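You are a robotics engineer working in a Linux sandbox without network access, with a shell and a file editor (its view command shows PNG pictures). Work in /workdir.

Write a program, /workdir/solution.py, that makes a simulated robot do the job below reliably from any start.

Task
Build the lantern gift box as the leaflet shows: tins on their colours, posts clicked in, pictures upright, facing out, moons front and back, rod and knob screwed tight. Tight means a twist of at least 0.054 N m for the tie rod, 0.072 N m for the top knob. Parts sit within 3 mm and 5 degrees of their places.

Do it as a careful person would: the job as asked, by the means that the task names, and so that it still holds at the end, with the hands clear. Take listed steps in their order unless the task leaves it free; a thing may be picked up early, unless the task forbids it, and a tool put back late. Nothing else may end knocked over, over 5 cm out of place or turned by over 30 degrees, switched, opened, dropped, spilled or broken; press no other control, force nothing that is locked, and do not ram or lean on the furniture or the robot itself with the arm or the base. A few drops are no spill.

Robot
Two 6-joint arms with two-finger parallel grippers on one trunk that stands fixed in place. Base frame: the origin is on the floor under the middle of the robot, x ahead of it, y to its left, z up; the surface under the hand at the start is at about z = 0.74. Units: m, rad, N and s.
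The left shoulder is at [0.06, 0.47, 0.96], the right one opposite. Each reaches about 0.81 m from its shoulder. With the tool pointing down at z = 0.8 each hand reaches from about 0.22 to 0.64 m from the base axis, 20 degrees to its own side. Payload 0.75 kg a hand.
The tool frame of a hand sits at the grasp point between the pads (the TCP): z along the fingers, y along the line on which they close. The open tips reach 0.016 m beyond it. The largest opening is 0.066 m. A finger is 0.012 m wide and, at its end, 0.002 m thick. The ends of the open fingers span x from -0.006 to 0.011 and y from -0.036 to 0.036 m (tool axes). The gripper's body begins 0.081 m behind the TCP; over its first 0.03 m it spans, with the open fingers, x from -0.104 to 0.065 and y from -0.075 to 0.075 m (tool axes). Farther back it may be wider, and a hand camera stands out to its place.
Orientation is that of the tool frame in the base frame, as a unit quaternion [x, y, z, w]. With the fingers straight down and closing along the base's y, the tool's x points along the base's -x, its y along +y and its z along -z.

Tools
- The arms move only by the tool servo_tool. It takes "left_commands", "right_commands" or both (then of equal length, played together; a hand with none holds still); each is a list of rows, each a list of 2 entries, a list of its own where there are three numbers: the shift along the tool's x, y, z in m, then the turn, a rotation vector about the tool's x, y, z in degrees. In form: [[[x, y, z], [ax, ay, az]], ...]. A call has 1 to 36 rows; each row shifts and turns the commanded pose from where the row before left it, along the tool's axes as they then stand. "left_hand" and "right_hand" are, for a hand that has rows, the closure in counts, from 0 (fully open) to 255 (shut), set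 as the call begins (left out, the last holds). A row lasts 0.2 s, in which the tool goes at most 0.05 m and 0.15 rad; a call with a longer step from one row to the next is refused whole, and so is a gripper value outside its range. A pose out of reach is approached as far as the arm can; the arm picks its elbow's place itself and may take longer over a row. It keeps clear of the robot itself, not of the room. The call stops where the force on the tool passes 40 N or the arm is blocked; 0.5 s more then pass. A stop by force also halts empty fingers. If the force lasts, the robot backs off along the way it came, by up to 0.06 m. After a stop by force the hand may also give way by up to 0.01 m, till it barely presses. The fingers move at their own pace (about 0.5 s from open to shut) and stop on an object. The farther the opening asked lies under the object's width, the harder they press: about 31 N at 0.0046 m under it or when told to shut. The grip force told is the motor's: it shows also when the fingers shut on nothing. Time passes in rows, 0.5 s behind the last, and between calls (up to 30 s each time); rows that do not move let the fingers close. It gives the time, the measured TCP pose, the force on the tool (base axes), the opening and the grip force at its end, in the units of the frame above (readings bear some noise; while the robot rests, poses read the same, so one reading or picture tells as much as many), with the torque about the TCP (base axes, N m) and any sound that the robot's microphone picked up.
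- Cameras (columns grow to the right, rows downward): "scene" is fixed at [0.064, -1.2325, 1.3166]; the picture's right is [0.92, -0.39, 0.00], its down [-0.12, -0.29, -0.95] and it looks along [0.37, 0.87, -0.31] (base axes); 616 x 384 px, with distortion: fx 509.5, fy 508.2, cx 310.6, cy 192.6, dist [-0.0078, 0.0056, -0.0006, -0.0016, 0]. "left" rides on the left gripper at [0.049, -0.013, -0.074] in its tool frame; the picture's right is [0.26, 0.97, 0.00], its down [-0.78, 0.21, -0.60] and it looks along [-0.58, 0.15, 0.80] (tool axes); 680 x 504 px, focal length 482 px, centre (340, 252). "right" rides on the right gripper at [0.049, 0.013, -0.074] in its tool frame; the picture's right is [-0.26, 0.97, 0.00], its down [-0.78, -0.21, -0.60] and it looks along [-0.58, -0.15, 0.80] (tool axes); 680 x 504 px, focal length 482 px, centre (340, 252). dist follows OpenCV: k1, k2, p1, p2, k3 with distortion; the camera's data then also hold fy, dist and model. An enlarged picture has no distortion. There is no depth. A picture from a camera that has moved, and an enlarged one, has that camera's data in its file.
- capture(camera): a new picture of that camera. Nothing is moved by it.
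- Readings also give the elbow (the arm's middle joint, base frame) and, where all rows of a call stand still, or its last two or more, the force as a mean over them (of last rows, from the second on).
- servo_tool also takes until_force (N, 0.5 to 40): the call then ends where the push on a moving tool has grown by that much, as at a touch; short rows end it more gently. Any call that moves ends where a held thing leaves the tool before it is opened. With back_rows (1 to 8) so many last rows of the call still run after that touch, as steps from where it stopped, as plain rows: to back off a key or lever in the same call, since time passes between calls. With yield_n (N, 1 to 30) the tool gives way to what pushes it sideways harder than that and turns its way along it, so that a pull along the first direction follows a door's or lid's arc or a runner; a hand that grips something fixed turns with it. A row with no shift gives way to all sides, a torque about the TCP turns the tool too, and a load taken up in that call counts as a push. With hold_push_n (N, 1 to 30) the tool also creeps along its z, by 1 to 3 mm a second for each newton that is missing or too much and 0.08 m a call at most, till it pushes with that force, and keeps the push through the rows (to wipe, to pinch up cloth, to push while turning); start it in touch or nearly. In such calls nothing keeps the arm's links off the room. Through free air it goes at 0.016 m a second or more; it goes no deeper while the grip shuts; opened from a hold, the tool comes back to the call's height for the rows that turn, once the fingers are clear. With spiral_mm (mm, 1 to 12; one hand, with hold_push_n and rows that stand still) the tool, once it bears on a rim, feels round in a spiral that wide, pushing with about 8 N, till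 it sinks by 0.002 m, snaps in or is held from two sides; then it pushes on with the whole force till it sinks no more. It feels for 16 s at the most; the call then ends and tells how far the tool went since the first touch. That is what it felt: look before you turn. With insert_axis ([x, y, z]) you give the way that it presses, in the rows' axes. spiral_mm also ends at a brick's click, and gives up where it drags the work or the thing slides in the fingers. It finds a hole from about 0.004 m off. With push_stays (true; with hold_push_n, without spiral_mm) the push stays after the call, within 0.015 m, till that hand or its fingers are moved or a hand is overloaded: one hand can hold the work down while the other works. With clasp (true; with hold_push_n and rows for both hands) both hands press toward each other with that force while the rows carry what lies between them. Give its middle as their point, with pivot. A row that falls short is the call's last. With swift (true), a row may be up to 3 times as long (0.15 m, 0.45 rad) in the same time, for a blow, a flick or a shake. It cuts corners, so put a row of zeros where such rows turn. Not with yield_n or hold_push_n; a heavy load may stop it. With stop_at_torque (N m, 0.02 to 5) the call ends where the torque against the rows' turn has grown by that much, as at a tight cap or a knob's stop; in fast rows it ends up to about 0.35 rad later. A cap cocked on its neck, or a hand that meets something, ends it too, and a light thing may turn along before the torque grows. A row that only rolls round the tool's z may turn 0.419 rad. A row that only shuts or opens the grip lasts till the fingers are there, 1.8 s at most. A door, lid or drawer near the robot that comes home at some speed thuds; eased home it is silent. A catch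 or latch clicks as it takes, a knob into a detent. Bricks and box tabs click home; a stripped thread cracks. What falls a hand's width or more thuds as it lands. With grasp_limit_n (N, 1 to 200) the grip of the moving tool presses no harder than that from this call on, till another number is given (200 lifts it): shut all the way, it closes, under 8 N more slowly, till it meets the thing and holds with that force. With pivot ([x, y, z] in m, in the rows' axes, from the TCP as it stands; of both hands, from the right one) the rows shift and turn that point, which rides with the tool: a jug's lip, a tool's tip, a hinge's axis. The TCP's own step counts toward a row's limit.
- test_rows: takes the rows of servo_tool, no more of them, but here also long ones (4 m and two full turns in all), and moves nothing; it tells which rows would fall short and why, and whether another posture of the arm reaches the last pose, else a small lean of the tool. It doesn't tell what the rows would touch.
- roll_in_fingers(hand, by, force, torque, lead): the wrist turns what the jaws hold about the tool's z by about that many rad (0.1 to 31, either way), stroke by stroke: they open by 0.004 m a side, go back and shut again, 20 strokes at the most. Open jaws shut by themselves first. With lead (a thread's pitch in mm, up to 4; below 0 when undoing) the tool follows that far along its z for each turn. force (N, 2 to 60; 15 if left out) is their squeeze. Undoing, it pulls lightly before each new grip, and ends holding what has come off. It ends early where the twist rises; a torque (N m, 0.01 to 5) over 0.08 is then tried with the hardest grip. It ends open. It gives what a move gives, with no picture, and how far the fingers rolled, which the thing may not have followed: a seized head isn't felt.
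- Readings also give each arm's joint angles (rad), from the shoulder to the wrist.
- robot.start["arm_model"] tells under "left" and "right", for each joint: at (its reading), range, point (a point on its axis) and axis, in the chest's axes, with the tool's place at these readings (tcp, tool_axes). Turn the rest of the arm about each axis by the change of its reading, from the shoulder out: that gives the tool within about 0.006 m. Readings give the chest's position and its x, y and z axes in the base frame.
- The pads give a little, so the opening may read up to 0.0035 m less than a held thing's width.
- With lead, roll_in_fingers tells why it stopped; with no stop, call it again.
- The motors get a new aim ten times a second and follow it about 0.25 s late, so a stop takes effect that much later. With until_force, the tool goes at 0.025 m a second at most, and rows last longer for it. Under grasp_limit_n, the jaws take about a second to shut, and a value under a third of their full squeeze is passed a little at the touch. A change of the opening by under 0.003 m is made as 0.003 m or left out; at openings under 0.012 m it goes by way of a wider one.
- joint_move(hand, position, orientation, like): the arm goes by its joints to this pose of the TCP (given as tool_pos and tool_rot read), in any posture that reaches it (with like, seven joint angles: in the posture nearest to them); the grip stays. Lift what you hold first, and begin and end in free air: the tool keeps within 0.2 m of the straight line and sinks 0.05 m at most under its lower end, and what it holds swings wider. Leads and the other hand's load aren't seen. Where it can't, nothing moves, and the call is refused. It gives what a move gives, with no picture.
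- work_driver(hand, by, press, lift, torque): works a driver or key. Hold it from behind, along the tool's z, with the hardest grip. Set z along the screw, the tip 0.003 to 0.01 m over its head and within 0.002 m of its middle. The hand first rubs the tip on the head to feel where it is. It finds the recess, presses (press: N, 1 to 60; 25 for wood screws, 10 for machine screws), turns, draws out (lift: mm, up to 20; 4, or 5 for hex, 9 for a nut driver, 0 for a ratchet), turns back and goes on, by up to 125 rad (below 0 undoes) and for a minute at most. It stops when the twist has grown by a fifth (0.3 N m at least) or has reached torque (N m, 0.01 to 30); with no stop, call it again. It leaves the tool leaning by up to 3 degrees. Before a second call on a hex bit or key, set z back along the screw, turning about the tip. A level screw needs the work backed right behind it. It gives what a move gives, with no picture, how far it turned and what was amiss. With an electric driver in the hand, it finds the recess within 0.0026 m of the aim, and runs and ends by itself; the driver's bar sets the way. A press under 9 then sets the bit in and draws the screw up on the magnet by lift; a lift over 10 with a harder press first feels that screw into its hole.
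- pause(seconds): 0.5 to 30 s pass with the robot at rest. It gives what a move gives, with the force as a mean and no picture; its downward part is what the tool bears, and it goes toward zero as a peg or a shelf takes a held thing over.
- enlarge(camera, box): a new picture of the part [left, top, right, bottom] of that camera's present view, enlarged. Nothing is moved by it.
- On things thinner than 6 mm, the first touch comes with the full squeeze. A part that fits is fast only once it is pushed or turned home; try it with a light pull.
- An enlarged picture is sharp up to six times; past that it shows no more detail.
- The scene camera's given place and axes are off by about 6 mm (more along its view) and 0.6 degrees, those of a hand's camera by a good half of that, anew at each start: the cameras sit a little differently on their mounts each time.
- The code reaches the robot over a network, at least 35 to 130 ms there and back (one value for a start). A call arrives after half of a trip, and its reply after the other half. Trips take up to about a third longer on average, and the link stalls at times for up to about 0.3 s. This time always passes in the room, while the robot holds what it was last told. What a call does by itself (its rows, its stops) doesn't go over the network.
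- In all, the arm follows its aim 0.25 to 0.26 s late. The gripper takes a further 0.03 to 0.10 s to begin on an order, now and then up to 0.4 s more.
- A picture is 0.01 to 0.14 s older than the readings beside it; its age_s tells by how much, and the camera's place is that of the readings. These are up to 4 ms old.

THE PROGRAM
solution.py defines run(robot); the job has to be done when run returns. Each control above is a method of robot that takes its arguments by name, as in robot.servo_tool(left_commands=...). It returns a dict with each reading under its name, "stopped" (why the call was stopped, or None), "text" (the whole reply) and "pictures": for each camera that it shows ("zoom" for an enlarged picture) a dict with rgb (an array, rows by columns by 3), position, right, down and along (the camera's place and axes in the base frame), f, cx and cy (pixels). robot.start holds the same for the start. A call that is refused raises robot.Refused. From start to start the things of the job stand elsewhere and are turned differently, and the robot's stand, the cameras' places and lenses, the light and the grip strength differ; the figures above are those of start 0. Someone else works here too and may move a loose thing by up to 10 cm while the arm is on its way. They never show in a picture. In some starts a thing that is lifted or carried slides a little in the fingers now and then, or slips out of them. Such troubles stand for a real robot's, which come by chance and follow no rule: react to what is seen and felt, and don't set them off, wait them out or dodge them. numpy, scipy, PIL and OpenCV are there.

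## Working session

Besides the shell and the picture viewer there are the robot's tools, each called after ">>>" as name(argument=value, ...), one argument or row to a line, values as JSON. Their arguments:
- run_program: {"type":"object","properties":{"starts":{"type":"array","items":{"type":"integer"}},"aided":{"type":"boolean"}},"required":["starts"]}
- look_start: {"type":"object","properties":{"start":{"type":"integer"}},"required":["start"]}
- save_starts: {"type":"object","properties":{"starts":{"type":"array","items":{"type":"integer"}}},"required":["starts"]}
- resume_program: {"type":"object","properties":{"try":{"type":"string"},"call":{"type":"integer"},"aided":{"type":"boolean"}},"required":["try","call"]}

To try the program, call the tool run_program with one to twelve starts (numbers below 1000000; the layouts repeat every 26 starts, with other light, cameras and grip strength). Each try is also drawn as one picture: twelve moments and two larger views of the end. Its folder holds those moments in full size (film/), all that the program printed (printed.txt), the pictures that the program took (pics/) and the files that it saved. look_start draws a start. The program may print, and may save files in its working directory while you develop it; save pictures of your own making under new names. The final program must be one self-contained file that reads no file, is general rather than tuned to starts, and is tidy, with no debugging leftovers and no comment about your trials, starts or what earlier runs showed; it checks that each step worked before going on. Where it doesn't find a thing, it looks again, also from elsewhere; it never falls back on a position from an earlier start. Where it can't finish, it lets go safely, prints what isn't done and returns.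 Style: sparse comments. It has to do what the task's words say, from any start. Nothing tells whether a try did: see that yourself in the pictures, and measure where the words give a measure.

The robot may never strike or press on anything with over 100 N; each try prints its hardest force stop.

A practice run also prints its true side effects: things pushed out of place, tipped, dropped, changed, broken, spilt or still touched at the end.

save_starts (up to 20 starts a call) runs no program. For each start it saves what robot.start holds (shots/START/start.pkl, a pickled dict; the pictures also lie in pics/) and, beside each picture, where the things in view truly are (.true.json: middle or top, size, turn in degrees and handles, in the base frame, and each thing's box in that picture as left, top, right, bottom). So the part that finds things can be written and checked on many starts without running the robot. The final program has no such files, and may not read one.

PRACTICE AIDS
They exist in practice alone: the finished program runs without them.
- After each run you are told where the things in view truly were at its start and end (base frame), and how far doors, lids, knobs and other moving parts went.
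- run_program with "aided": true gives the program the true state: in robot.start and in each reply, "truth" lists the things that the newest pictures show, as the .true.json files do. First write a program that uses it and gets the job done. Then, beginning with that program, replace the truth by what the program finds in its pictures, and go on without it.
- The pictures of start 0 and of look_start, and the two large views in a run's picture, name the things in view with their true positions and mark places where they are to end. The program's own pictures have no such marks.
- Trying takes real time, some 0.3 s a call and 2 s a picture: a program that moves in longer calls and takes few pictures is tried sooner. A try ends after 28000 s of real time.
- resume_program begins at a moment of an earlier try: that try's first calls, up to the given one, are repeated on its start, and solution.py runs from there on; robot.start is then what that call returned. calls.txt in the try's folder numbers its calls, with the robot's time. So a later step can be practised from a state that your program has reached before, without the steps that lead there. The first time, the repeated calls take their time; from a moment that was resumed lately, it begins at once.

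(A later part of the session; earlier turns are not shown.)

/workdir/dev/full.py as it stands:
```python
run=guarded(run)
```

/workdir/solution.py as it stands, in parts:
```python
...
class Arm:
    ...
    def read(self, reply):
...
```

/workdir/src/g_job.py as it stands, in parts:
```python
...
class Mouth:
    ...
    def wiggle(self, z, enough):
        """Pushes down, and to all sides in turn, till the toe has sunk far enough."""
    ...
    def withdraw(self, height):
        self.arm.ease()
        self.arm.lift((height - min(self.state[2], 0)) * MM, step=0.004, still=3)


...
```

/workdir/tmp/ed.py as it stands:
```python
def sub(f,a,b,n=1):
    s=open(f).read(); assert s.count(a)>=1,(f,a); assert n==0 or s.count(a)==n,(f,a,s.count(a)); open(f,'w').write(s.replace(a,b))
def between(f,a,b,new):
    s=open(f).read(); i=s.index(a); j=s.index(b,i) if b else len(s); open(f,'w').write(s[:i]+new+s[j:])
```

>>> run_program(
  starts=[91,92,93,94,95,96,97,98,99,100,101,102],
)

```text
start 91: the program crashed; ended at 0 s after 0 calls; force stops 0; side effects: none; picture: runs/052_start91/film.png
truly, at the start (base frame, m): lantern base middle [0.492, -0.108, 0.76], turned 11.0 degrees; tea tin middle [0.467, 0.118, 0.799], turned -84.0 degrees; tea tin middle [0.454, 0.253, 0.799], turned -84.0 degrees; tea tin middle [0.474, 0.05, 0.799], turned -84.0 degrees; tea tin middle [0.461, 0.186, 0.799], turned -84.0 degrees; moon panel middle [0.612, 0.235, 0.815], turned -84.0 degrees; blossom panel middle [0.625, 0.099, 0.815], turned -84.0 degrees; moon panel middle [0.674, 0.241, 0.815], turned -84.0 degrees; blossom panel middle [0.688, 0.105, 0.815], turned -84.0 degrees; large roof middle [0.625, -0.344, 0.775], turned -90.0 degrees; small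 roof middle [0.426, -0.327, 0.766], turned 176.0 degrees; corner post middle [0.534, 0.211, 0.825], turned -84.0 degrees; corner post middle [0.539, 0.159, 0.825], turned -84.0 degrees; corner post middle [0.544, 0.107, 0.825], turned -84.0 degrees; corner post middle [0.549, 0.056, 0.825], turned -84.0 degrees; tie rod middle [0.529, 0.263, 0.852], turned -84.0 degrees
truly, at the end (base frame, m): lantern base middle [0.492, -0.108, 0.76], turned 11.0 degrees; tea tin middle [0.467, 0.118, 0.799], turned -84.0 degrees; tea tin middle [0.454, 0.253, 0.799], turned -84.0 degrees; tea tin middle [0.474, 0.05, 0.799], turned -84.0 degrees; tea tin middle [0.461, 0.186, 0.799], turned -84.0 degrees; moon panel middle [0.612, 0.235, 0.815], turned -84.0 degrees; blossom panel middle [0.625, 0.099, 0.815], turned -84.0 degrees; moon panel middle [0.674, 0.241, 0.815], turned -84.0 degrees; blossom panel middle [0.688, 0.105, 0.815], turned -84.0 degrees; large roof middle [0.625, -0.344, 0.775], turned -90.0 degrees; small roof middle [0.426, -0.327, 0.766], turned 176.0 degrees; corner post middle [0.534, 0.211, 0.825], turned -84.0 degrees; corner post middle [0.539, 0.159, 0.825], turned -84.0 degrees; corner post middle [0.544, 0.107, 0.825], turned -84.0 degrees; corner post middle [0.549, 0.056, 0.825], turned -84.0 degrees; tie rod middle [0.529, 0.263, 0.852], turned -84.0 degrees
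Traceback (most recent call last):
  File "solution.py", line 2198
    mouth.withdraw(10)
    ^^^^^
IndentationError: expected an indented block after 'if' statement on line 2197

start 92: the program crashed; ended at 0 s after 0 calls; force stops 0; side effects: none; picture: runs/052_start92/film.png
truly, at the start (base frame, m): lantern base middle [0.5, -0.121, 0.76], turned 83.0 degrees; tea tin middle [0.47, 0.128, 0.799], turned -94.0 degrees; tea tin middle [0.479, 0.264, 0.799], turned -94.0 degrees; tea tin middle [0.465, 0.06, 0.799], turned -94.0 degrees; tea tin middle [0.474, 0.196, 0.799], turned -94.0 degrees; moon panel middle [0.631, 0.219, 0.815], turned -94.0 degrees; blossom panel middle [0.622, 0.084, 0.815], turned -94.0 degrees; moon panel middle [0.694, 0.215, 0.815], turned -94.0 degrees; blossom panel middle [0.685, 0.079, 0.815], turned -94.0 degrees; large roof middle [0.623, -0.365, 0.775], turned -95.0 degrees; small roof middle [0.457, -0.31, 0.766], turned -95.0 degrees; corner post middle [0.55, 0.209, 0.825], turned -94.0 degrees; corner post middle [0.547, 0.157, 0.825], turned -94.0 degrees; corner post middle [0.543, 0.105, 0.825], turned -94.0 degrees; corner post middle [0.54, 0.053, 0.825], turned -94.0 degrees; tie rod middle [0.554, 0.261, 0.852], turned -94.0 degrees
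truly, at the end (base frame, m): lantern base middle [0.5, -0.121, 0.76], turned 83.0 degrees; tea tin middle [0.47, 0.128, 0.799], turned -94.0 degrees; tea tin middle [0.479, 0.264, 0.799], turned -94.0 degrees; tea tin middle [0.465, 0.06, 0.799], turned -94.0 degrees; tea tin middle [0.474, 0.196, 0.799], turned -94.0 degrees; moon panel middle [0.631, 0.219, 0.815], turned -94.0 degrees; blossom panel middle [0.622, 0.084, 0.815], turned -94.0 degrees; moon panel middle [0.694, 0.215, 0.815], turned -94.0 degrees; blossom panel middle [0.685, 0.079, 0.815], turned -94.0 degrees; large roof middle [0.623, -0.365, 0.775], turned -95.0 degrees; small roof middle [0.457, -0.31, 0.766], turned -95.0 degrees; corner post middle [0.55, 0.209, 0.825], turned -94.0 degrees; corner post middle [0.547, 0.157, 0.825], turned -94.0 degrees; corner post middle [0.543, 0.105, 0.825], turned -94.0 degrees; corner post middle [0.54, 0.053, 0.825], turned -94.0 degrees; tie rod middle [0.554, 0.261, 0.852], turned -94.0 degrees
Traceback (most recent call last):
  File "solution.py", line 2198
    mouth.withdraw(10)
    ^^^^^
IndentationError: expected an indented block after 'if' statement on line 2197

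start 93: the program crashed; ended at 0 s after 0 calls; force stops 0; side effects: none; picture: runs/052_start93/film.png
truly, at the start (base frame, m): lantern base middle [0.559, -0.065, 0.76], turned -93.0 degrees; tea tin middle [0.466, 0.17, 0.799], turned -90.0 degrees; tea tin middle [0.465, 0.306, 0.799], turned -90.0 degrees; tea tin middle [0.466, 0.102, 0.799], turned -90.0 degrees; tea tin middle [0.466, 0.238, 0.799], turned -90.0 degrees; moon panel middle [0.621, 0.273, 0.815], turned -90.0 degrees; blossom panel middle [0.621, 0.137, 0.815], turned -90.0 degrees; moon panel middle [0.683, 0.273, 0.815], turned -90.0 degrees; blossom panel middle [0.684, 0.137, 0.815], turned -90.0 degrees; large roof middle [0.623, -0.322, 0.775], turned -95.0 degrees; small roof middle [0.435, -0.245, 0.766], turned -24.0 degrees; corner post middle [0.541, 0.256, 0.825], turned -90.0 degrees; corner post middle [0.541, 0.204, 0.825], turned -90.0 degrees; corner post middle [0.541, 0.152, 0.825], turned -90.0 degrees; corner post middle [0.541, 0.1, 0.825], turned -90.0 degrees; tie rod middle [0.54, 0.308, 0.852], turned -90.0 degrees
truly, at the end (base frame, m): lantern base middle [0.559, -0.065, 0.76], turned -93.0 degrees; tea tin middle [0.466, 0.17, 0.799], turned -90.0 degrees; tea tin middle [0.465, 0.306, 0.799], turned -90.0 degrees; tea tin middle [0.466, 0.102, 0.799], turned -90.0 degrees; tea tin middle [0.466, 0.238, 0.799], turned -90.0 degrees; moon panel middle [0.621, 0.273, 0.815], turned -90.0 degrees; blossom panel middle [0.621, 0.137, 0.815], turned -90.0 degrees; moon panel middle [0.683, 0.273, 0.815], turned -90.0 degrees; blossom panel middle [0.684, 0.137, 0.815], turned -90.0 degrees; large roof middle [0.623, -0.322, 0.775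], turned -95.0 degrees; small roof middle [0.435, -0.245, 0.766], turned -24.0 degrees; corner post middle [0.541, 0.256, 0.825], turned -90.0 degrees; corner post middle [0.541, 0.204, 0.825], turned -90.0 degrees; corner post middle [0.541, 0.152, 0.825], turned -90.0 degrees; corner post middle [0.541, 0.1, 0.825], turned -90.0 degrees; tie rod middle [0.54, 0.308, 0.852], turned -90.0 degrees
Traceback (most recent call last):
  File "solution.py", line 2198
    mouth.withdraw(10)
    ^^^^^
IndentationError: expected an indented block after 'if' statement on line 2197

start 94: the program crashed; ended at 0 s after 0 calls; force stops 0; side effects: none; picture: runs/052_start94/film.png
truly, at the start (base frame, m): lantern base middle [0.548, -0.067, 0.76], turned -159.0 degrees; tea tin middle [0.455, 0.176, 0.799], turned -90.0 degrees; tea tin middle [0.455, 0.312, 0.799], turned -90.0 degrees; tea tin middle [0.455, 0.108, 0.799], turned -90.0 degrees; tea tin middle [0.455, 0.244, 0.799], turned -90.0 degrees; moon panel middle [0.61, 0.278, 0.815], turned -90.0 degrees; blossom panel middle [0.61, 0.142, 0.815], turned -90.0 degrees; moon panel middle [0.673, 0.278, 0.815], turned -90.0 degrees; blossom panel middle [0.673, 0.142, 0.815], turned -90.0 degrees; large roof middle [0.626, -0.321, 0.775], turned -93.0 degrees; small roof middle [0.459, -0.269, 0.766], turned -93.0 degrees; corner post middle [0.53, 0.262, 0.825], turned -90.0 degrees; corner post middle [0.53, 0.21, 0.825], turned -90.0 degrees; corner post middle [0.53, 0.158, 0.825], turned -90.0 degrees; corner post middle [0.53, 0.106, 0.825], turned -90.0 degrees; tie rod middle [0.53, 0.314, 0.852], turned -90.0 degrees
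truly, at the end (base frame, m): lantern base middle [0.548, -0.067, 0.76], turned -159.0 degrees; tea tin middle [0.455, 0.176, 0.799], turned -90.0 degrees; tea tin middle [0.455, 0.312, 0.799], turned -90.0 degrees; tea tin middle [0.455, 0.108, 0.799], turned -90.0 degrees; tea tin middle [0.455, 0.244, 0.799], turned -90.0 degrees; moon panel middle [0.61, 0.278, 0.815], turned -90.0 degrees; blossom panel middle [0.61, 0.142, 0.815], turned -90.0 degrees; moon panel middle [0.673, 0.278, 0.815], turned -90.0 degrees; blossom panel middle [0.673, 0.142, 0.815], turned -90.0 degrees; large roof middle [0.626, -0.321, 0.775], turned -93.0 degrees; small roof middle [0.459, -0.269, 0.766], turned -93.0 degrees; corner post middle [0.53, 0.262, 0.825], turned -90.0 degrees; corner post middle [0.53, 0.21, 0.825], turned -90.0 degrees; corner post middle [0.53, 0.158, 0.825], turned -90.0 degrees; corner post middle [0.53, 0.106, 0.825], turned -90.0 degrees; tie rod middle [0.53, 0.314, 0.852], turned -90.0 degrees
Traceback (most recent call last):
  File "solution.py", line 2198
    mouth.withdraw(10)
    ^^^^^
IndentationError: expected an indented block after 'if' statement on line 2197

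start 95: the program crashed; ended at 0 s after 0 calls; force stops 0; side effects: none; picture: runs/052_start95/film.png
truly, at the start (base frame, m): lantern base middle [0.527, -0.011, 0.76], turned -103.0 degrees; tea tin middle [0.446, 0.222, 0.799], turned -92.0 degrees; tea tin middle [0.451, 0.358, 0.799], turned -92.0 degrees; tea tin middle [0.443, 0.154, 0.799], turned -92.0 degrees; tea tin middle [0.448, 0.29, 0.799], turned -92.0 degrees; moon panel middle [0.605, 0.318, 0.815], turned -92.0 degrees; blossom panel middle [0.599, 0.182, 0.815], turned -92.0 degrees; moon panel middle [0.667, 0.315, 0.815], turned -92.0 degrees; blossom panel middle [0.662, 0.179, 0.815], turned -92.0 degrees; large roof middle [0.64, -0.245, 0.775], turned -90.0 degrees; small roof middle [0.424, -0.194, 0.766], turned 87.0 degrees; corner post middle [0.524, 0.305, 0.825], turned -92.0 degrees; corner post middle [0.522, 0.253, 0.825], turned -92.0 degrees; corner post middle [0.52, 0.201, 0.825], turned -92.0 degrees; corner post middle [0.518, 0.149, 0.825], turned -92.0 degrees; tie rod middle [0.526, 0.357, 0.852], turned -92.0 degrees
truly, at the end (base frame, m): lantern base middle [0.527, -0.011, 0.76], turned -103.0 degrees; tea tin middle [0.446, 0.222, 0.799], turned -92.0 degrees; tea tin middle [0.451, 0.358, 0.799], turned -92.0 degrees; tea tin middle [0.443, 0.154, 0.799], turned -92.0 degrees; tea tin middle [0.448, 0.29, 0.799], turned -92.0 degrees; moon panel middle [0.605, 0.318, 0.815], turned -92.0 degrees; blossom panel middle [0.599, 0.182, 0.815], turned -92.0 degrees; moon panel middle [0.667, 0.315, 0.815], turned -92.0 degrees; blossom panel middle [0.662, 0.179, 0.815], turned -92.0 degrees; large roof middle [0.64, -0.245, 0.775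], turned -90.0 degrees; small roof middle [0.424, -0.194, 0.766], turned 87.0 degrees; corner post middle [0.524, 0.305, 0.825], turned -92.0 degrees; corner post middle [0.522, 0.253, 0.825], turned -92.0 degrees; corner post middle [0.52, 0.201, 0.825], turned -92.0 degrees; corner post middle [0.518, 0.149, 0.825], turned -92.0 degrees; tie rod middle [0.526, 0.357, 0.852], turned -92.0 degrees
Traceback (most recent call last):
  File "solution.py", line 2198
    mouth.withdraw(10)
    ^^^^^
IndentationError: expected an indented block after 'if' statement on line 2197

start 96: the program crashed; ended at 0 s after 0 calls; force stops 0; side effects: none; picture: runs/052_start96/film.png
truly, at the start (base frame, m): lantern base middle [0.523, 0.002, 0.76], turned -176.0 degrees; tea tin middle [0.459, 0.224, 0.799], turned -89.0 degrees; tea tin middle [0.455, 0.36, 0.799], turned -89.0 degrees; tea tin middle [0.461, 0.156, 0.799], turned -89.0 degrees; tea tin middle [0.457, 0.292, 0.799], turned -89.0 degrees; moon panel middle [0.611, 0.33, 0.815], turned -89.0 degrees; blossom panel middle [0.615, 0.194, 0.815], turned -89.0 degrees; moon panel middle [0.674, 0.331, 0.815], turned -89.0 degrees; blossom panel middle [0.677, 0.195, 0.815], turned -89.0 degrees; large roof middle [0.64, -0.245, 0.775], turned -90.0 degrees; small roof middle [0.437, -0.19, 0.766], turned -120.0 degrees; corner post middle [0.532, 0.312, 0.825], turned -89.0 degrees; corner post middle [0.533, 0.26, 0.825], turned -89.0 degrees; corner post middle [0.534, 0.208, 0.825], turned -89.0 degrees; corner post middle [0.536, 0.156, 0.825], turned -89.0 degrees; tie rod middle [0.53, 0.364, 0.852], turned -89.0 degrees
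truly, at the end (base frame, m): lantern base middle [0.523, 0.002, 0.76], turned -176.0 degrees; tea tin middle [0.459, 0.224, 0.799], turned -89.0 degrees; tea tin middle [0.455, 0.36, 0.799], turned -89.0 degrees; tea tin middle [0.461, 0.156, 0.799], turned -89.0 degrees; tea tin middle [0.457, 0.292, 0.799], turned -89.0 degrees; moon panel middle [0.611, 0.33, 0.815], turned -89.0 degrees; blossom panel middle [0.615, 0.194, 0.815], turned -89.0 degrees; moon panel middle [0.674, 0.331, 0.815], turned -89.0 degrees; blossom panel middle [0.677, 0.195, 0.815], turned -89.0 degrees; large roof middle [0.64, -0.245, 0.775], turned -90.0 degrees; small roof middle [0.437, -0.19, 0.766], turned -120.0 degrees; corner post middle [0.532, 0.312, 0.825], turned -89.0 degrees; corner post middle [0.533, 0.26, 0.825], turned -89.0 degrees; corner post middle [0.534, 0.208, 0.825], turned -89.0 degrees; corner post middle [0.536, 0.156, 0.825], turned -89.0 degrees; tie rod middle [0.53, 0.364, 0.852], turned -89.0 degrees
Traceback (most recent call last):
  File "solution.py", line 2198
    mouth.withdraw(10)
    ^^^^^
IndentationError: expected an indented block after 'if' statement on line 2197

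start 97: the program crashed; ended at 0 s after 0 calls; force stops 0; side effects: none; picture: runs/052_start97/film.png
truly, at the start (base frame, m): lantern base middle [0.53, -0.021, 0.76], turned -73.0 degrees; tea tin middle [0.451, 0.224, 0.799], turned -93.0 degrees; tea tin middle [0.459, 0.359, 0.799], turned -93.0 degrees; tea tin middle [0.447, 0.156, 0.799], turned -93.0 degrees; tea tin middle [0.455, 0.291, 0.799], turned -93.0 degrees; moon panel middle [0.612, 0.316, 0.815], turned -93.0 degrees; blossom panel middle [0.604, 0.18, 0.815], turned -93.0 degrees; moon panel middle [0.675, 0.312, 0.815], turned -93.0 degrees; blossom panel middle [0.666, 0.176, 0.815], turned -93.0 degrees; large roof middle [0.64, -0.245, 0.775], turned -90.0 degrees; small roof middle [0.47, -0.203, 0.766], turned -90.0 degrees; corner post middle [0.531, 0.305, 0.825], turned -93.0 degrees; corner post middle [0.528, 0.253, 0.825], turned -93.0 degrees; corner post middle [0.525, 0.201, 0.825], turned -93.0 degrees; corner post middle [0.522, 0.149, 0.825], turned -93.0 degrees; tie rod middle [0.534, 0.357, 0.852], turned -93.0 degrees
truly, at the end (base frame, m): lantern base middle [0.53, -0.021, 0.76], turned -73.0 degrees; tea tin middle [0.451, 0.224, 0.799], turned -93.0 degrees; tea tin middle [0.459, 0.359, 0.799], turned -93.0 degrees; tea tin middle [0.447, 0.156, 0.799], turned -93.0 degrees; tea tin middle [0.455, 0.291, 0.799], turned -93.0 degrees; moon panel middle [0.612, 0.316, 0.815], turned -93.0 degrees; blossom panel middle [0.604, 0.18, 0.815], turned -93.0 degrees; moon panel middle [0.675, 0.312, 0.815], turned -93.0 degrees; blossom panel middle [0.666, 0.176, 0.815], turned -93.0 degrees; large roof middle [0.64, -0.245, 0.775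], turned -90.0 degrees; small roof middle [0.47, -0.203, 0.766], turned -90.0 degrees; corner post middle [0.531, 0.305, 0.825], turned -93.0 degrees; corner post middle [0.528, 0.253, 0.825], turned -93.0 degrees; corner post middle [0.525, 0.201, 0.825], turned -93.0 degrees; corner post middle [0.522, 0.149, 0.825], turned -93.0 degrees; tie rod middle [0.534, 0.357, 0.852], turned -93.0 degrees
Traceback (most recent call last):
  File "solution.py", line 2198
    mouth.withdraw(10)
    ^^^^^
IndentationError: expected an indented block after 'if' statement on line 2197

start 98: the program crashed; ended at 0 s after 0 calls; force stops 0; side effects: none; picture: runs/052_start98/film.png
truly, at the start (base frame, m): lantern base middle [0.492, -0.057, 0.76], turned -67.0 degrees; tea tin middle [0.455, 0.176, 0.799], turned -90.0 degrees; tea tin middle [0.455, 0.312, 0.799], turned -90.0 degrees; tea tin middle [0.455, 0.108, 0.799], turned -90.0 degrees; tea tin middle [0.455, 0.244, 0.799], turned -90.0 degrees; moon panel middle [0.61, 0.278, 0.815], turned -90.0 degrees; blossom panel middle [0.61, 0.142, 0.815], turned -90.0 degrees; moon panel middle [0.673, 0.278, 0.815], turned -90.0 degrees; blossom panel middle [0.673, 0.142, 0.815], turned -90.0 degrees; large roof middle [0.64, -0.295, 0.775], turned -90.0 degrees; small roof middle [0.47, -0.253, 0.766], turned -90.0 degrees; corner post middle [0.53, 0.262, 0.825], turned -90.0 degrees; corner post middle [0.53, 0.21, 0.825], turned -90.0 degrees; corner post middle [0.53, 0.158, 0.825], turned -90.0 degrees; corner post middle [0.53, 0.106, 0.825], turned -90.0 degrees; tie rod middle [0.53, 0.314, 0.852], turned -90.0 degrees
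truly, at the end (base frame, m): lantern base middle [0.492, -0.057, 0.76], turned -67.0 degrees; tea tin middle [0.455, 0.176, 0.799], turned -90.0 degrees; tea tin middle [0.455, 0.312, 0.799], turned -90.0 degrees; tea tin middle [0.455, 0.108, 0.799], turned -90.0 degrees; tea tin middle [0.455, 0.244, 0.799], turned -90.0 degrees; moon panel middle [0.61, 0.278, 0.815], turned -90.0 degrees; blossom panel middle [0.61, 0.142, 0.815], turned -90.0 degrees; moon panel middle [0.673, 0.278, 0.815], turned -90.0 degrees; blossom panel middle [0.673, 0.142, 0.815], turned -90.0 degrees; large roof middle [0.64, -0.295, 0.775], turned -90.0 degrees; small roof middle [0.47, -0.253, 0.766], turned -90.0 degrees; corner post middle [0.53, 0.262, 0.825], turned -90.0 degrees; corner post middle [0.53, 0.21, 0.825], turned -90.0 degrees; corner post middle [0.53, 0.158, 0.825], turned -90.0 degrees; corner post middle [0.53, 0.106, 0.825], turned -90.0 degrees; tie rod middle [0.53, 0.314, 0.852], turned -90.0 degrees
Traceback (most recent call last):
  File "solution.py", line 2198
    mouth.withdraw(10)
    ^^^^^
IndentationError: expected an indented block after 'if' statement on line 2197

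start 99: the program crashed; ended at 0 s after 0 calls; force stops 0; side effects: none; picture: runs/052_start99/film.png
truly, at the start (base frame, m): lantern base middle [0.534, -0.019, 0.76], turned 15.0 degrees; tea tin middle [0.443, 0.227, 0.799], turned -93.0 degrees; tea tin middle [0.45, 0.363, 0.799], turned -93.0 degrees; tea tin middle [0.439, 0.159, 0.799], turned -93.0 degrees; tea tin middle [0.446, 0.295, 0.799], turned -93.0 degrees; moon panel middle [0.603, 0.32, 0.815], turned -93.0 degrees; blossom panel middle [0.595, 0.185, 0.815], turned -93.0 degrees; moon panel middle [0.666, 0.317, 0.815], turned -93.0 degrees; blossom panel middle [0.658, 0.181, 0.815], turned -93.0 degrees; large roof middle [0.64, -0.245, 0.775], turned -90.0 degrees; small roof middle [0.428, -0.222, 0.766], turned -124.0 degrees; corner post middle [0.522, 0.309, 0.825], turned -93.0 degrees; corner post middle [0.519, 0.257, 0.825], turned -93.0 degrees; corner post middle [0.516, 0.205, 0.825], turned -93.0 degrees; corner post middle [0.514, 0.153, 0.825], turned -93.0 degrees; tie rod middle [0.525, 0.361, 0.852], turned -93.0 degrees
truly, at the end (base frame, m): lantern base middle [0.534, -0.019, 0.76], turned 15.0 degrees; tea tin middle [0.443, 0.227, 0.799], turned -93.0 degrees; tea tin middle [0.45, 0.363, 0.799], turned -93.0 degrees; tea tin middle [0.439, 0.159, 0.799], turned -93.0 degrees; tea tin middle [0.446, 0.295, 0.799], turned -93.0 degrees; moon panel middle [0.603, 0.32, 0.815], turned -93.0 degrees; blossom panel middle [0.595, 0.185, 0.815], turned -93.0 degrees; moon panel middle [0.666, 0.317, 0.815], turned -93.0 degrees; blossom panel middle [0.658, 0.181, 0.815], turned -93.0 degrees; large roof middle [0.64, -0.245, 0.775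], turned -90.0 degrees; small roof middle [0.428, -0.222, 0.766], turned -124.0 degrees; corner post middle [0.522, 0.309, 0.825], turned -93.0 degrees; corner post middle [0.519, 0.257, 0.825], turned -93.0 degrees; corner post middle [0.516, 0.205, 0.825], turned -93.0 degrees; corner post middle [0.514, 0.153, 0.825], turned -93.0 degrees; tie rod middle [0.525, 0.361, 0.852], turned -93.0 degrees
Traceback (most recent call last):
  File "solution.py", line 2198
    mouth.withdraw(10)
    ^^^^^
IndentationError: expected an indented block after 'if' statement on line 2197

start 100: the program crashed; ended at 0 s after 0 calls; force stops 0; side effects: none; picture: runs/052_start100/film.png
truly, at the start (base frame, m): lantern base middle [0.572, -0.053, 0.76], turned -93.0 degrees; tea tin middle [0.472, 0.164, 0.799], turned -90.0 degrees; tea tin middle [0.473, 0.3, 0.799], turned -90.0 degrees; tea tin middle [0.471, 0.096, 0.799], turned -90.0 degrees; tea tin middle [0.472, 0.232, 0.799], turned -90.0 degrees; moon panel middle [0.628, 0.265, 0.815], turned -90.0 degrees; blossom panel middle [0.627, 0.129, 0.815], turned -90.0 degrees; moon panel middle [0.69, 0.265, 0.815], turned -90.0 degrees; blossom panel middle [0.69, 0.129, 0.815], turned -90.0 degrees; large roof middle [0.622, -0.364, 0.775], turned -12.0 degrees; small roof middle [0.431, -0.3, 0.766], turned -97.0 degrees; corner post middle [0.548, 0.25, 0.825], turned -90.0 degrees; corner post middle [0.547, 0.198, 0.825], turned -90.0 degrees; corner post middle [0.547, 0.146, 0.825], turned -90.0 degrees; corner post middle [0.546, 0.094, 0.825], turned -90.0 degrees; tie rod middle [0.548, 0.302, 0.852], turned -90.0 degrees
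truly, at the end (base frame, m): lantern base middle [0.572, -0.053, 0.76], turned -93.0 degrees; tea tin middle [0.472, 0.164, 0.799], turned -90.0 degrees; tea tin middle [0.473, 0.3, 0.799], turned -90.0 degrees; tea tin middle [0.471, 0.096, 0.799], turned -90.0 degrees; tea tin middle [0.472, 0.232, 0.799], turned -90.0 degrees; moon panel middle [0.628, 0.265, 0.815], turned -90.0 degrees; blossom panel middle [0.627, 0.129, 0.815], turned -90.0 degrees; moon panel middle [0.69, 0.265, 0.815], turned -90.0 degrees; blossom panel middle [0.69, 0.129, 0.815], turned -90.0 degrees; large roof middle [0.622, -0.364, 0.775], turned -12.0 degrees; small roof middle [0.431, -0.3, 0.766], turned -97.0 degrees; corner post middle [0.548, 0.25, 0.825], turned -90.0 degrees; corner post middle [0.547, 0.198, 0.825], turned -90.0 degrees; corner post middle [0.547, 0.146, 0.825], turned -90.0 degrees; corner post middle [0.546, 0.094, 0.825], turned -90.0 degrees; tie rod middle [0.548, 0.302, 0.852], turned -90.0 degrees
Traceback (most recent call last):
  File "solution.py", line 2198
    mouth.withdraw(10)
    ^^^^^
IndentationError: expected an indented block after 'if' statement on line 2197

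start 101: the program crashed; ended at 0 s after 0 calls; force stops 0; side effects: none; picture: runs/052_start101/film.png
truly, at the start (base frame, m): lantern base middle [0.627, -0.129, 0.76], turned 173.0 degrees; tea tin middle [0.455, 0.126, 0.799], turned -90.0 degrees; tea tin middle [0.455, 0.262, 0.799], turned -90.0 degrees; tea tin middle [0.455, 0.058, 0.799], turned -90.0 degrees; tea tin middle [0.455, 0.194, 0.799], turned -90.0 degrees; moon panel middle [0.61, 0.228, 0.815], turned -90.0 degrees; blossom panel middle [0.61, 0.092, 0.815], turned -90.0 degrees; moon panel middle [0.673, 0.228, 0.815], turned -90.0 degrees; blossom panel middle [0.673, 0.092, 0.815], turned -90.0 degrees; large roof middle [0.64, -0.345, 0.775], turned -90.0 degrees; small roof middle [0.47, -0.303, 0.766], turned -90.0 degrees; corner post middle [0.53, 0.212, 0.825], turned -90.0 degrees; corner post middle [0.53, 0.16, 0.825], turned -90.0 degrees; corner post middle [0.53, 0.108, 0.825], turned -90.0 degrees; corner post middle [0.53, 0.056, 0.825], turned -90.0 degrees; tie rod middle [0.53, 0.264, 0.852], turned -90.0 degrees
truly, at the end (base frame, m): lantern base middle [0.627, -0.129, 0.76], turned 173.0 degrees; tea tin middle [0.455, 0.126, 0.799], turned -90.0 degrees; tea tin middle [0.455, 0.262, 0.799], turned -90.0 degrees; tea tin middle [0.455, 0.058, 0.799], turned -90.0 degrees; tea tin middle [0.455, 0.194, 0.799], turned -90.0 degrees; moon panel middle [0.61, 0.228, 0.815], turned -90.0 degrees; blossom panel middle [0.61, 0.092, 0.815], turned -90.0 degrees; moon panel middle [0.673, 0.228, 0.815], turned -90.0 degrees; blossom panel middle [0.673, 0.092, 0.815], turned -90.0 degrees; large roof middle [0.64, -0.345, 0.775],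 turned -90.0 degrees; small roof middle [0.47, -0.303, 0.766], turned -90.0 degrees; corner post middle [0.53, 0.212, 0.825], turned -90.0 degrees; corner post middle [0.53, 0.16, 0.825], turned -90.0 degrees; corner post middle [0.53, 0.108, 0.825], turned -90.0 degrees; corner post middle [0.53, 0.056, 0.825], turned -90.0 degrees; tie rod middle [0.53, 0.264, 0.852], turned -90.0 degrees
Traceback (most recent call last):
  File "solution.py", line 2198
    mouth.withdraw(10)
    ^^^^^
IndentationError: expected an indented block after 'if' statement on line 2197

start 102: the program crashed; ended at 0 s after 0 calls; force stops 0; side effects: none; picture: runs/052_start102/film.png
truly, at the start (base frame, m): lantern base middle [0.518, -0.015, 0.76], turned -179.0 degrees; tea tin middle [0.457, 0.209, 0.799], turned -84.0 degrees; tea tin middle [0.443, 0.344, 0.799], turned -84.0 degrees; tea tin middle [0.464, 0.142, 0.799], turned -84.0 degrees; tea tin middle [0.45, 0.277, 0.799], turned -84.0 degrees; moon panel middle [0.601, 0.326, 0.815], turned -84.0 degrees; blossom panel middle [0.615, 0.191, 0.815], turned -84.0 degrees; moon panel middle [0.664, 0.333, 0.815], turned -84.0 degrees; blossom panel middle [0.677, 0.197, 0.815], turned -84.0 degrees; large roof middle [0.627, -0.274, 0.775], turned -95.0 degrees; small roof middle [0.438, -0.198, 0.766], turned -141.0 degrees; corner post middle [0.523, 0.302, 0.825], turned -84.0 degrees; corner post middle [0.528, 0.251, 0.825], turned -84.0 degrees; corner post middle [0.534, 0.199, 0.825], turned -84.0 degrees; corner post middle [0.539, 0.147, 0.825], turned -84.0 degrees; tie rod middle [0.518, 0.354, 0.852], turned -84.0 degrees
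truly, at the end (base frame, m): lantern base middle [0.518, -0.015, 0.76], turned -179.0 degrees; tea tin middle [0.457, 0.209, 0.799], turned -84.0 degrees; tea tin middle [0.443, 0.344, 0.799], turned -84.0 degrees; tea tin middle [0.464, 0.142, 0.799], turned -84.0 degrees; tea tin middle [0.45, 0.277, 0.799], turned -84.0 degrees; moon panel middle [0.601, 0.326, 0.815], turned -84.0 degrees; blossom panel middle [0.615, 0.191, 0.815], turned -84.0 degrees; moon panel middle [0.664, 0.333, 0.815], turned -84.0 degrees; blossom panel middle [0.677, 0.197, 0.815], turned -84.0 degrees; large roof middle [0.627, -0.274, 0.775], turned -95.0 degrees; small roof middle [0.438, -0.198, 0.766], turned -141.0 degrees; corner post middle [0.523, 0.302, 0.825], turned -84.0 degrees; corner post middle [0.528, 0.251, 0.825], turned -84.0 degrees; corner post middle [0.534, 0.199, 0.825], turned -84.0 degrees; corner post middle [0.539, 0.147, 0.825], turned -84.0 degrees; tie rod middle [0.518, 0.354, 0.852], turned -84.0 degrees
Traceback (most recent call last):
  File "solution.py", line 2198
    mouth.withdraw(10)
    ^^^^^
IndentationError: expected an indented block after 'if' statement on line 2197
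```

```bash
cd /workdir && grep -n "wiggle" -n src/*.py && sed -n '/^    def place_roof/,/^    def /p' src/g_job.py
```

```text
src/g_job.py:47:    def wiggle(self, z, enough):
src/g_job.py:547:            if mouth.wiggle(-6, -3.5) and mouth.wiggle(-26, -21.5):
    def place_roof(self, roof, size, rest):
        """Threads a roof over the rod, down to what it rests on, so many mm above the deck."""
        arm, depth, (_, _, eave, _, foot, _) = self.right, ROD_HEIGHT - rest, size
        if roof.parent is self.base:
            return
        if arm.load is None and roof.grip is None:
            self.find_roofs([roof])
        goal, opening, turns = frame(EZ * (DECK + rest - eave) * MM), roof.width + 0.02, [frame(R=R) for R in quarters()]
        options = [(tilt, A @ frame(EZ * (foot + 17) * MM, aim(0, tilt * DEG)), self.base.pose @ goal @ B)
                   for A in turns for B in turns for tilt in range(5, 35, 5)]
        self.hold(arm, roof, options, opening, (0.06, (depth + 25) * MM))
        mouth = Mouth(arm, roof, self.base, (0, 0, eave), depth, 0.0)
        self.travel(arm, arm.solve(mouth.tool(0, 0, eave + 16), np.zeros(6)))
        points = [self.base.place + np.array(p) * MM for z in (DECK + 70, DECK + 135, DECK + ROD_HEIGHT + 20) for p in square(80, z)]
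        self.observe(arm, points, [mouth.tool(0, 0, 20), mouth.tool(0, 0, -depth)], False)
        for attempt in range(4):
            self.mind(arm, roof)
            mouth.hover(0, 0, 4)
            if mouth.wiggle(-6, -3.5) and mouth.wiggle(-26, -21.5):
            mouth.withdraw(10)
        else:
            raise Trouble(f"the {roof.name} doesn't go over the rod")
        rim = eave - depth
        mouth.glide(np.linspace(-26, rim + 6, int(depth / 20) + 1)[1:])
        for attempt in range(3):
            self.watch(arm, roof)
            if mouth.state[2] > rim + 16:
                raise Trouble(f"the {roof.name} sticks on the rod")
            mouth.last = np.r_[mouth.state, 0, 0, 0]
            if any(mouth.push(0, 0, rim - 3, 0, 0, yaw, force=(0, 0, -1.5), step=1.5)[2] < rim - 2 for yaw in (0, 1, -1, 2, -2, 3, -3)):
                mouth.push(0, 0, -depth, force=(0, 0, -3))
            self.watch(arm, roof)
            note("   seen", mouth.state)  #dbg
            if mouth.state[2] < 2.5 - depth:
                break
            arm.ease()
            arm.lift(0.005, step=0.004, still=2)
        else:
            raise Trouble(f"the {roof.name} doesn't settle")
        self.release(arm, roof, opening, (depth - foot + 30) * MM)

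    def stand_knob(self):
```

```bash
cd /workdir && python - <<'E'
exec(open('tmp/ed.py').read())
sub('src/g_job.py',"""            if mouth.wiggle(-6, -3.5) and mouth.wiggle(-26, -21.5):
            mouth.withdraw(10)""","""            if mouth.wiggle(-6, -3.5) and mouth.wiggle(-26, -21.5):
                break
            mouth.withdraw(10)""",1)
E
python build.py dev/aided.py dev/full.py && python -m pyflakes solution.py; python -c "import ast;ast.parse(open('solution.py').read())" && time python dev/dry.py 3 6 2>&1 | tail -20; wc -l src/*.py
```

```text
3 done 21 795 26
6 done 21 814 28
   122 src/a_geom.py
   461 src/b_vision.py
   151 src/c_parts.py
   351 src/d_arm.py
   279 src/e_cell.py
   274 src/f_find.py
   614 src/g_job.py
    78 src/h_run.py
  2330 total
python3.13: No module named pyflakes

real	0m54.238s
user	0m53.866s
sys	0m0.264s
```

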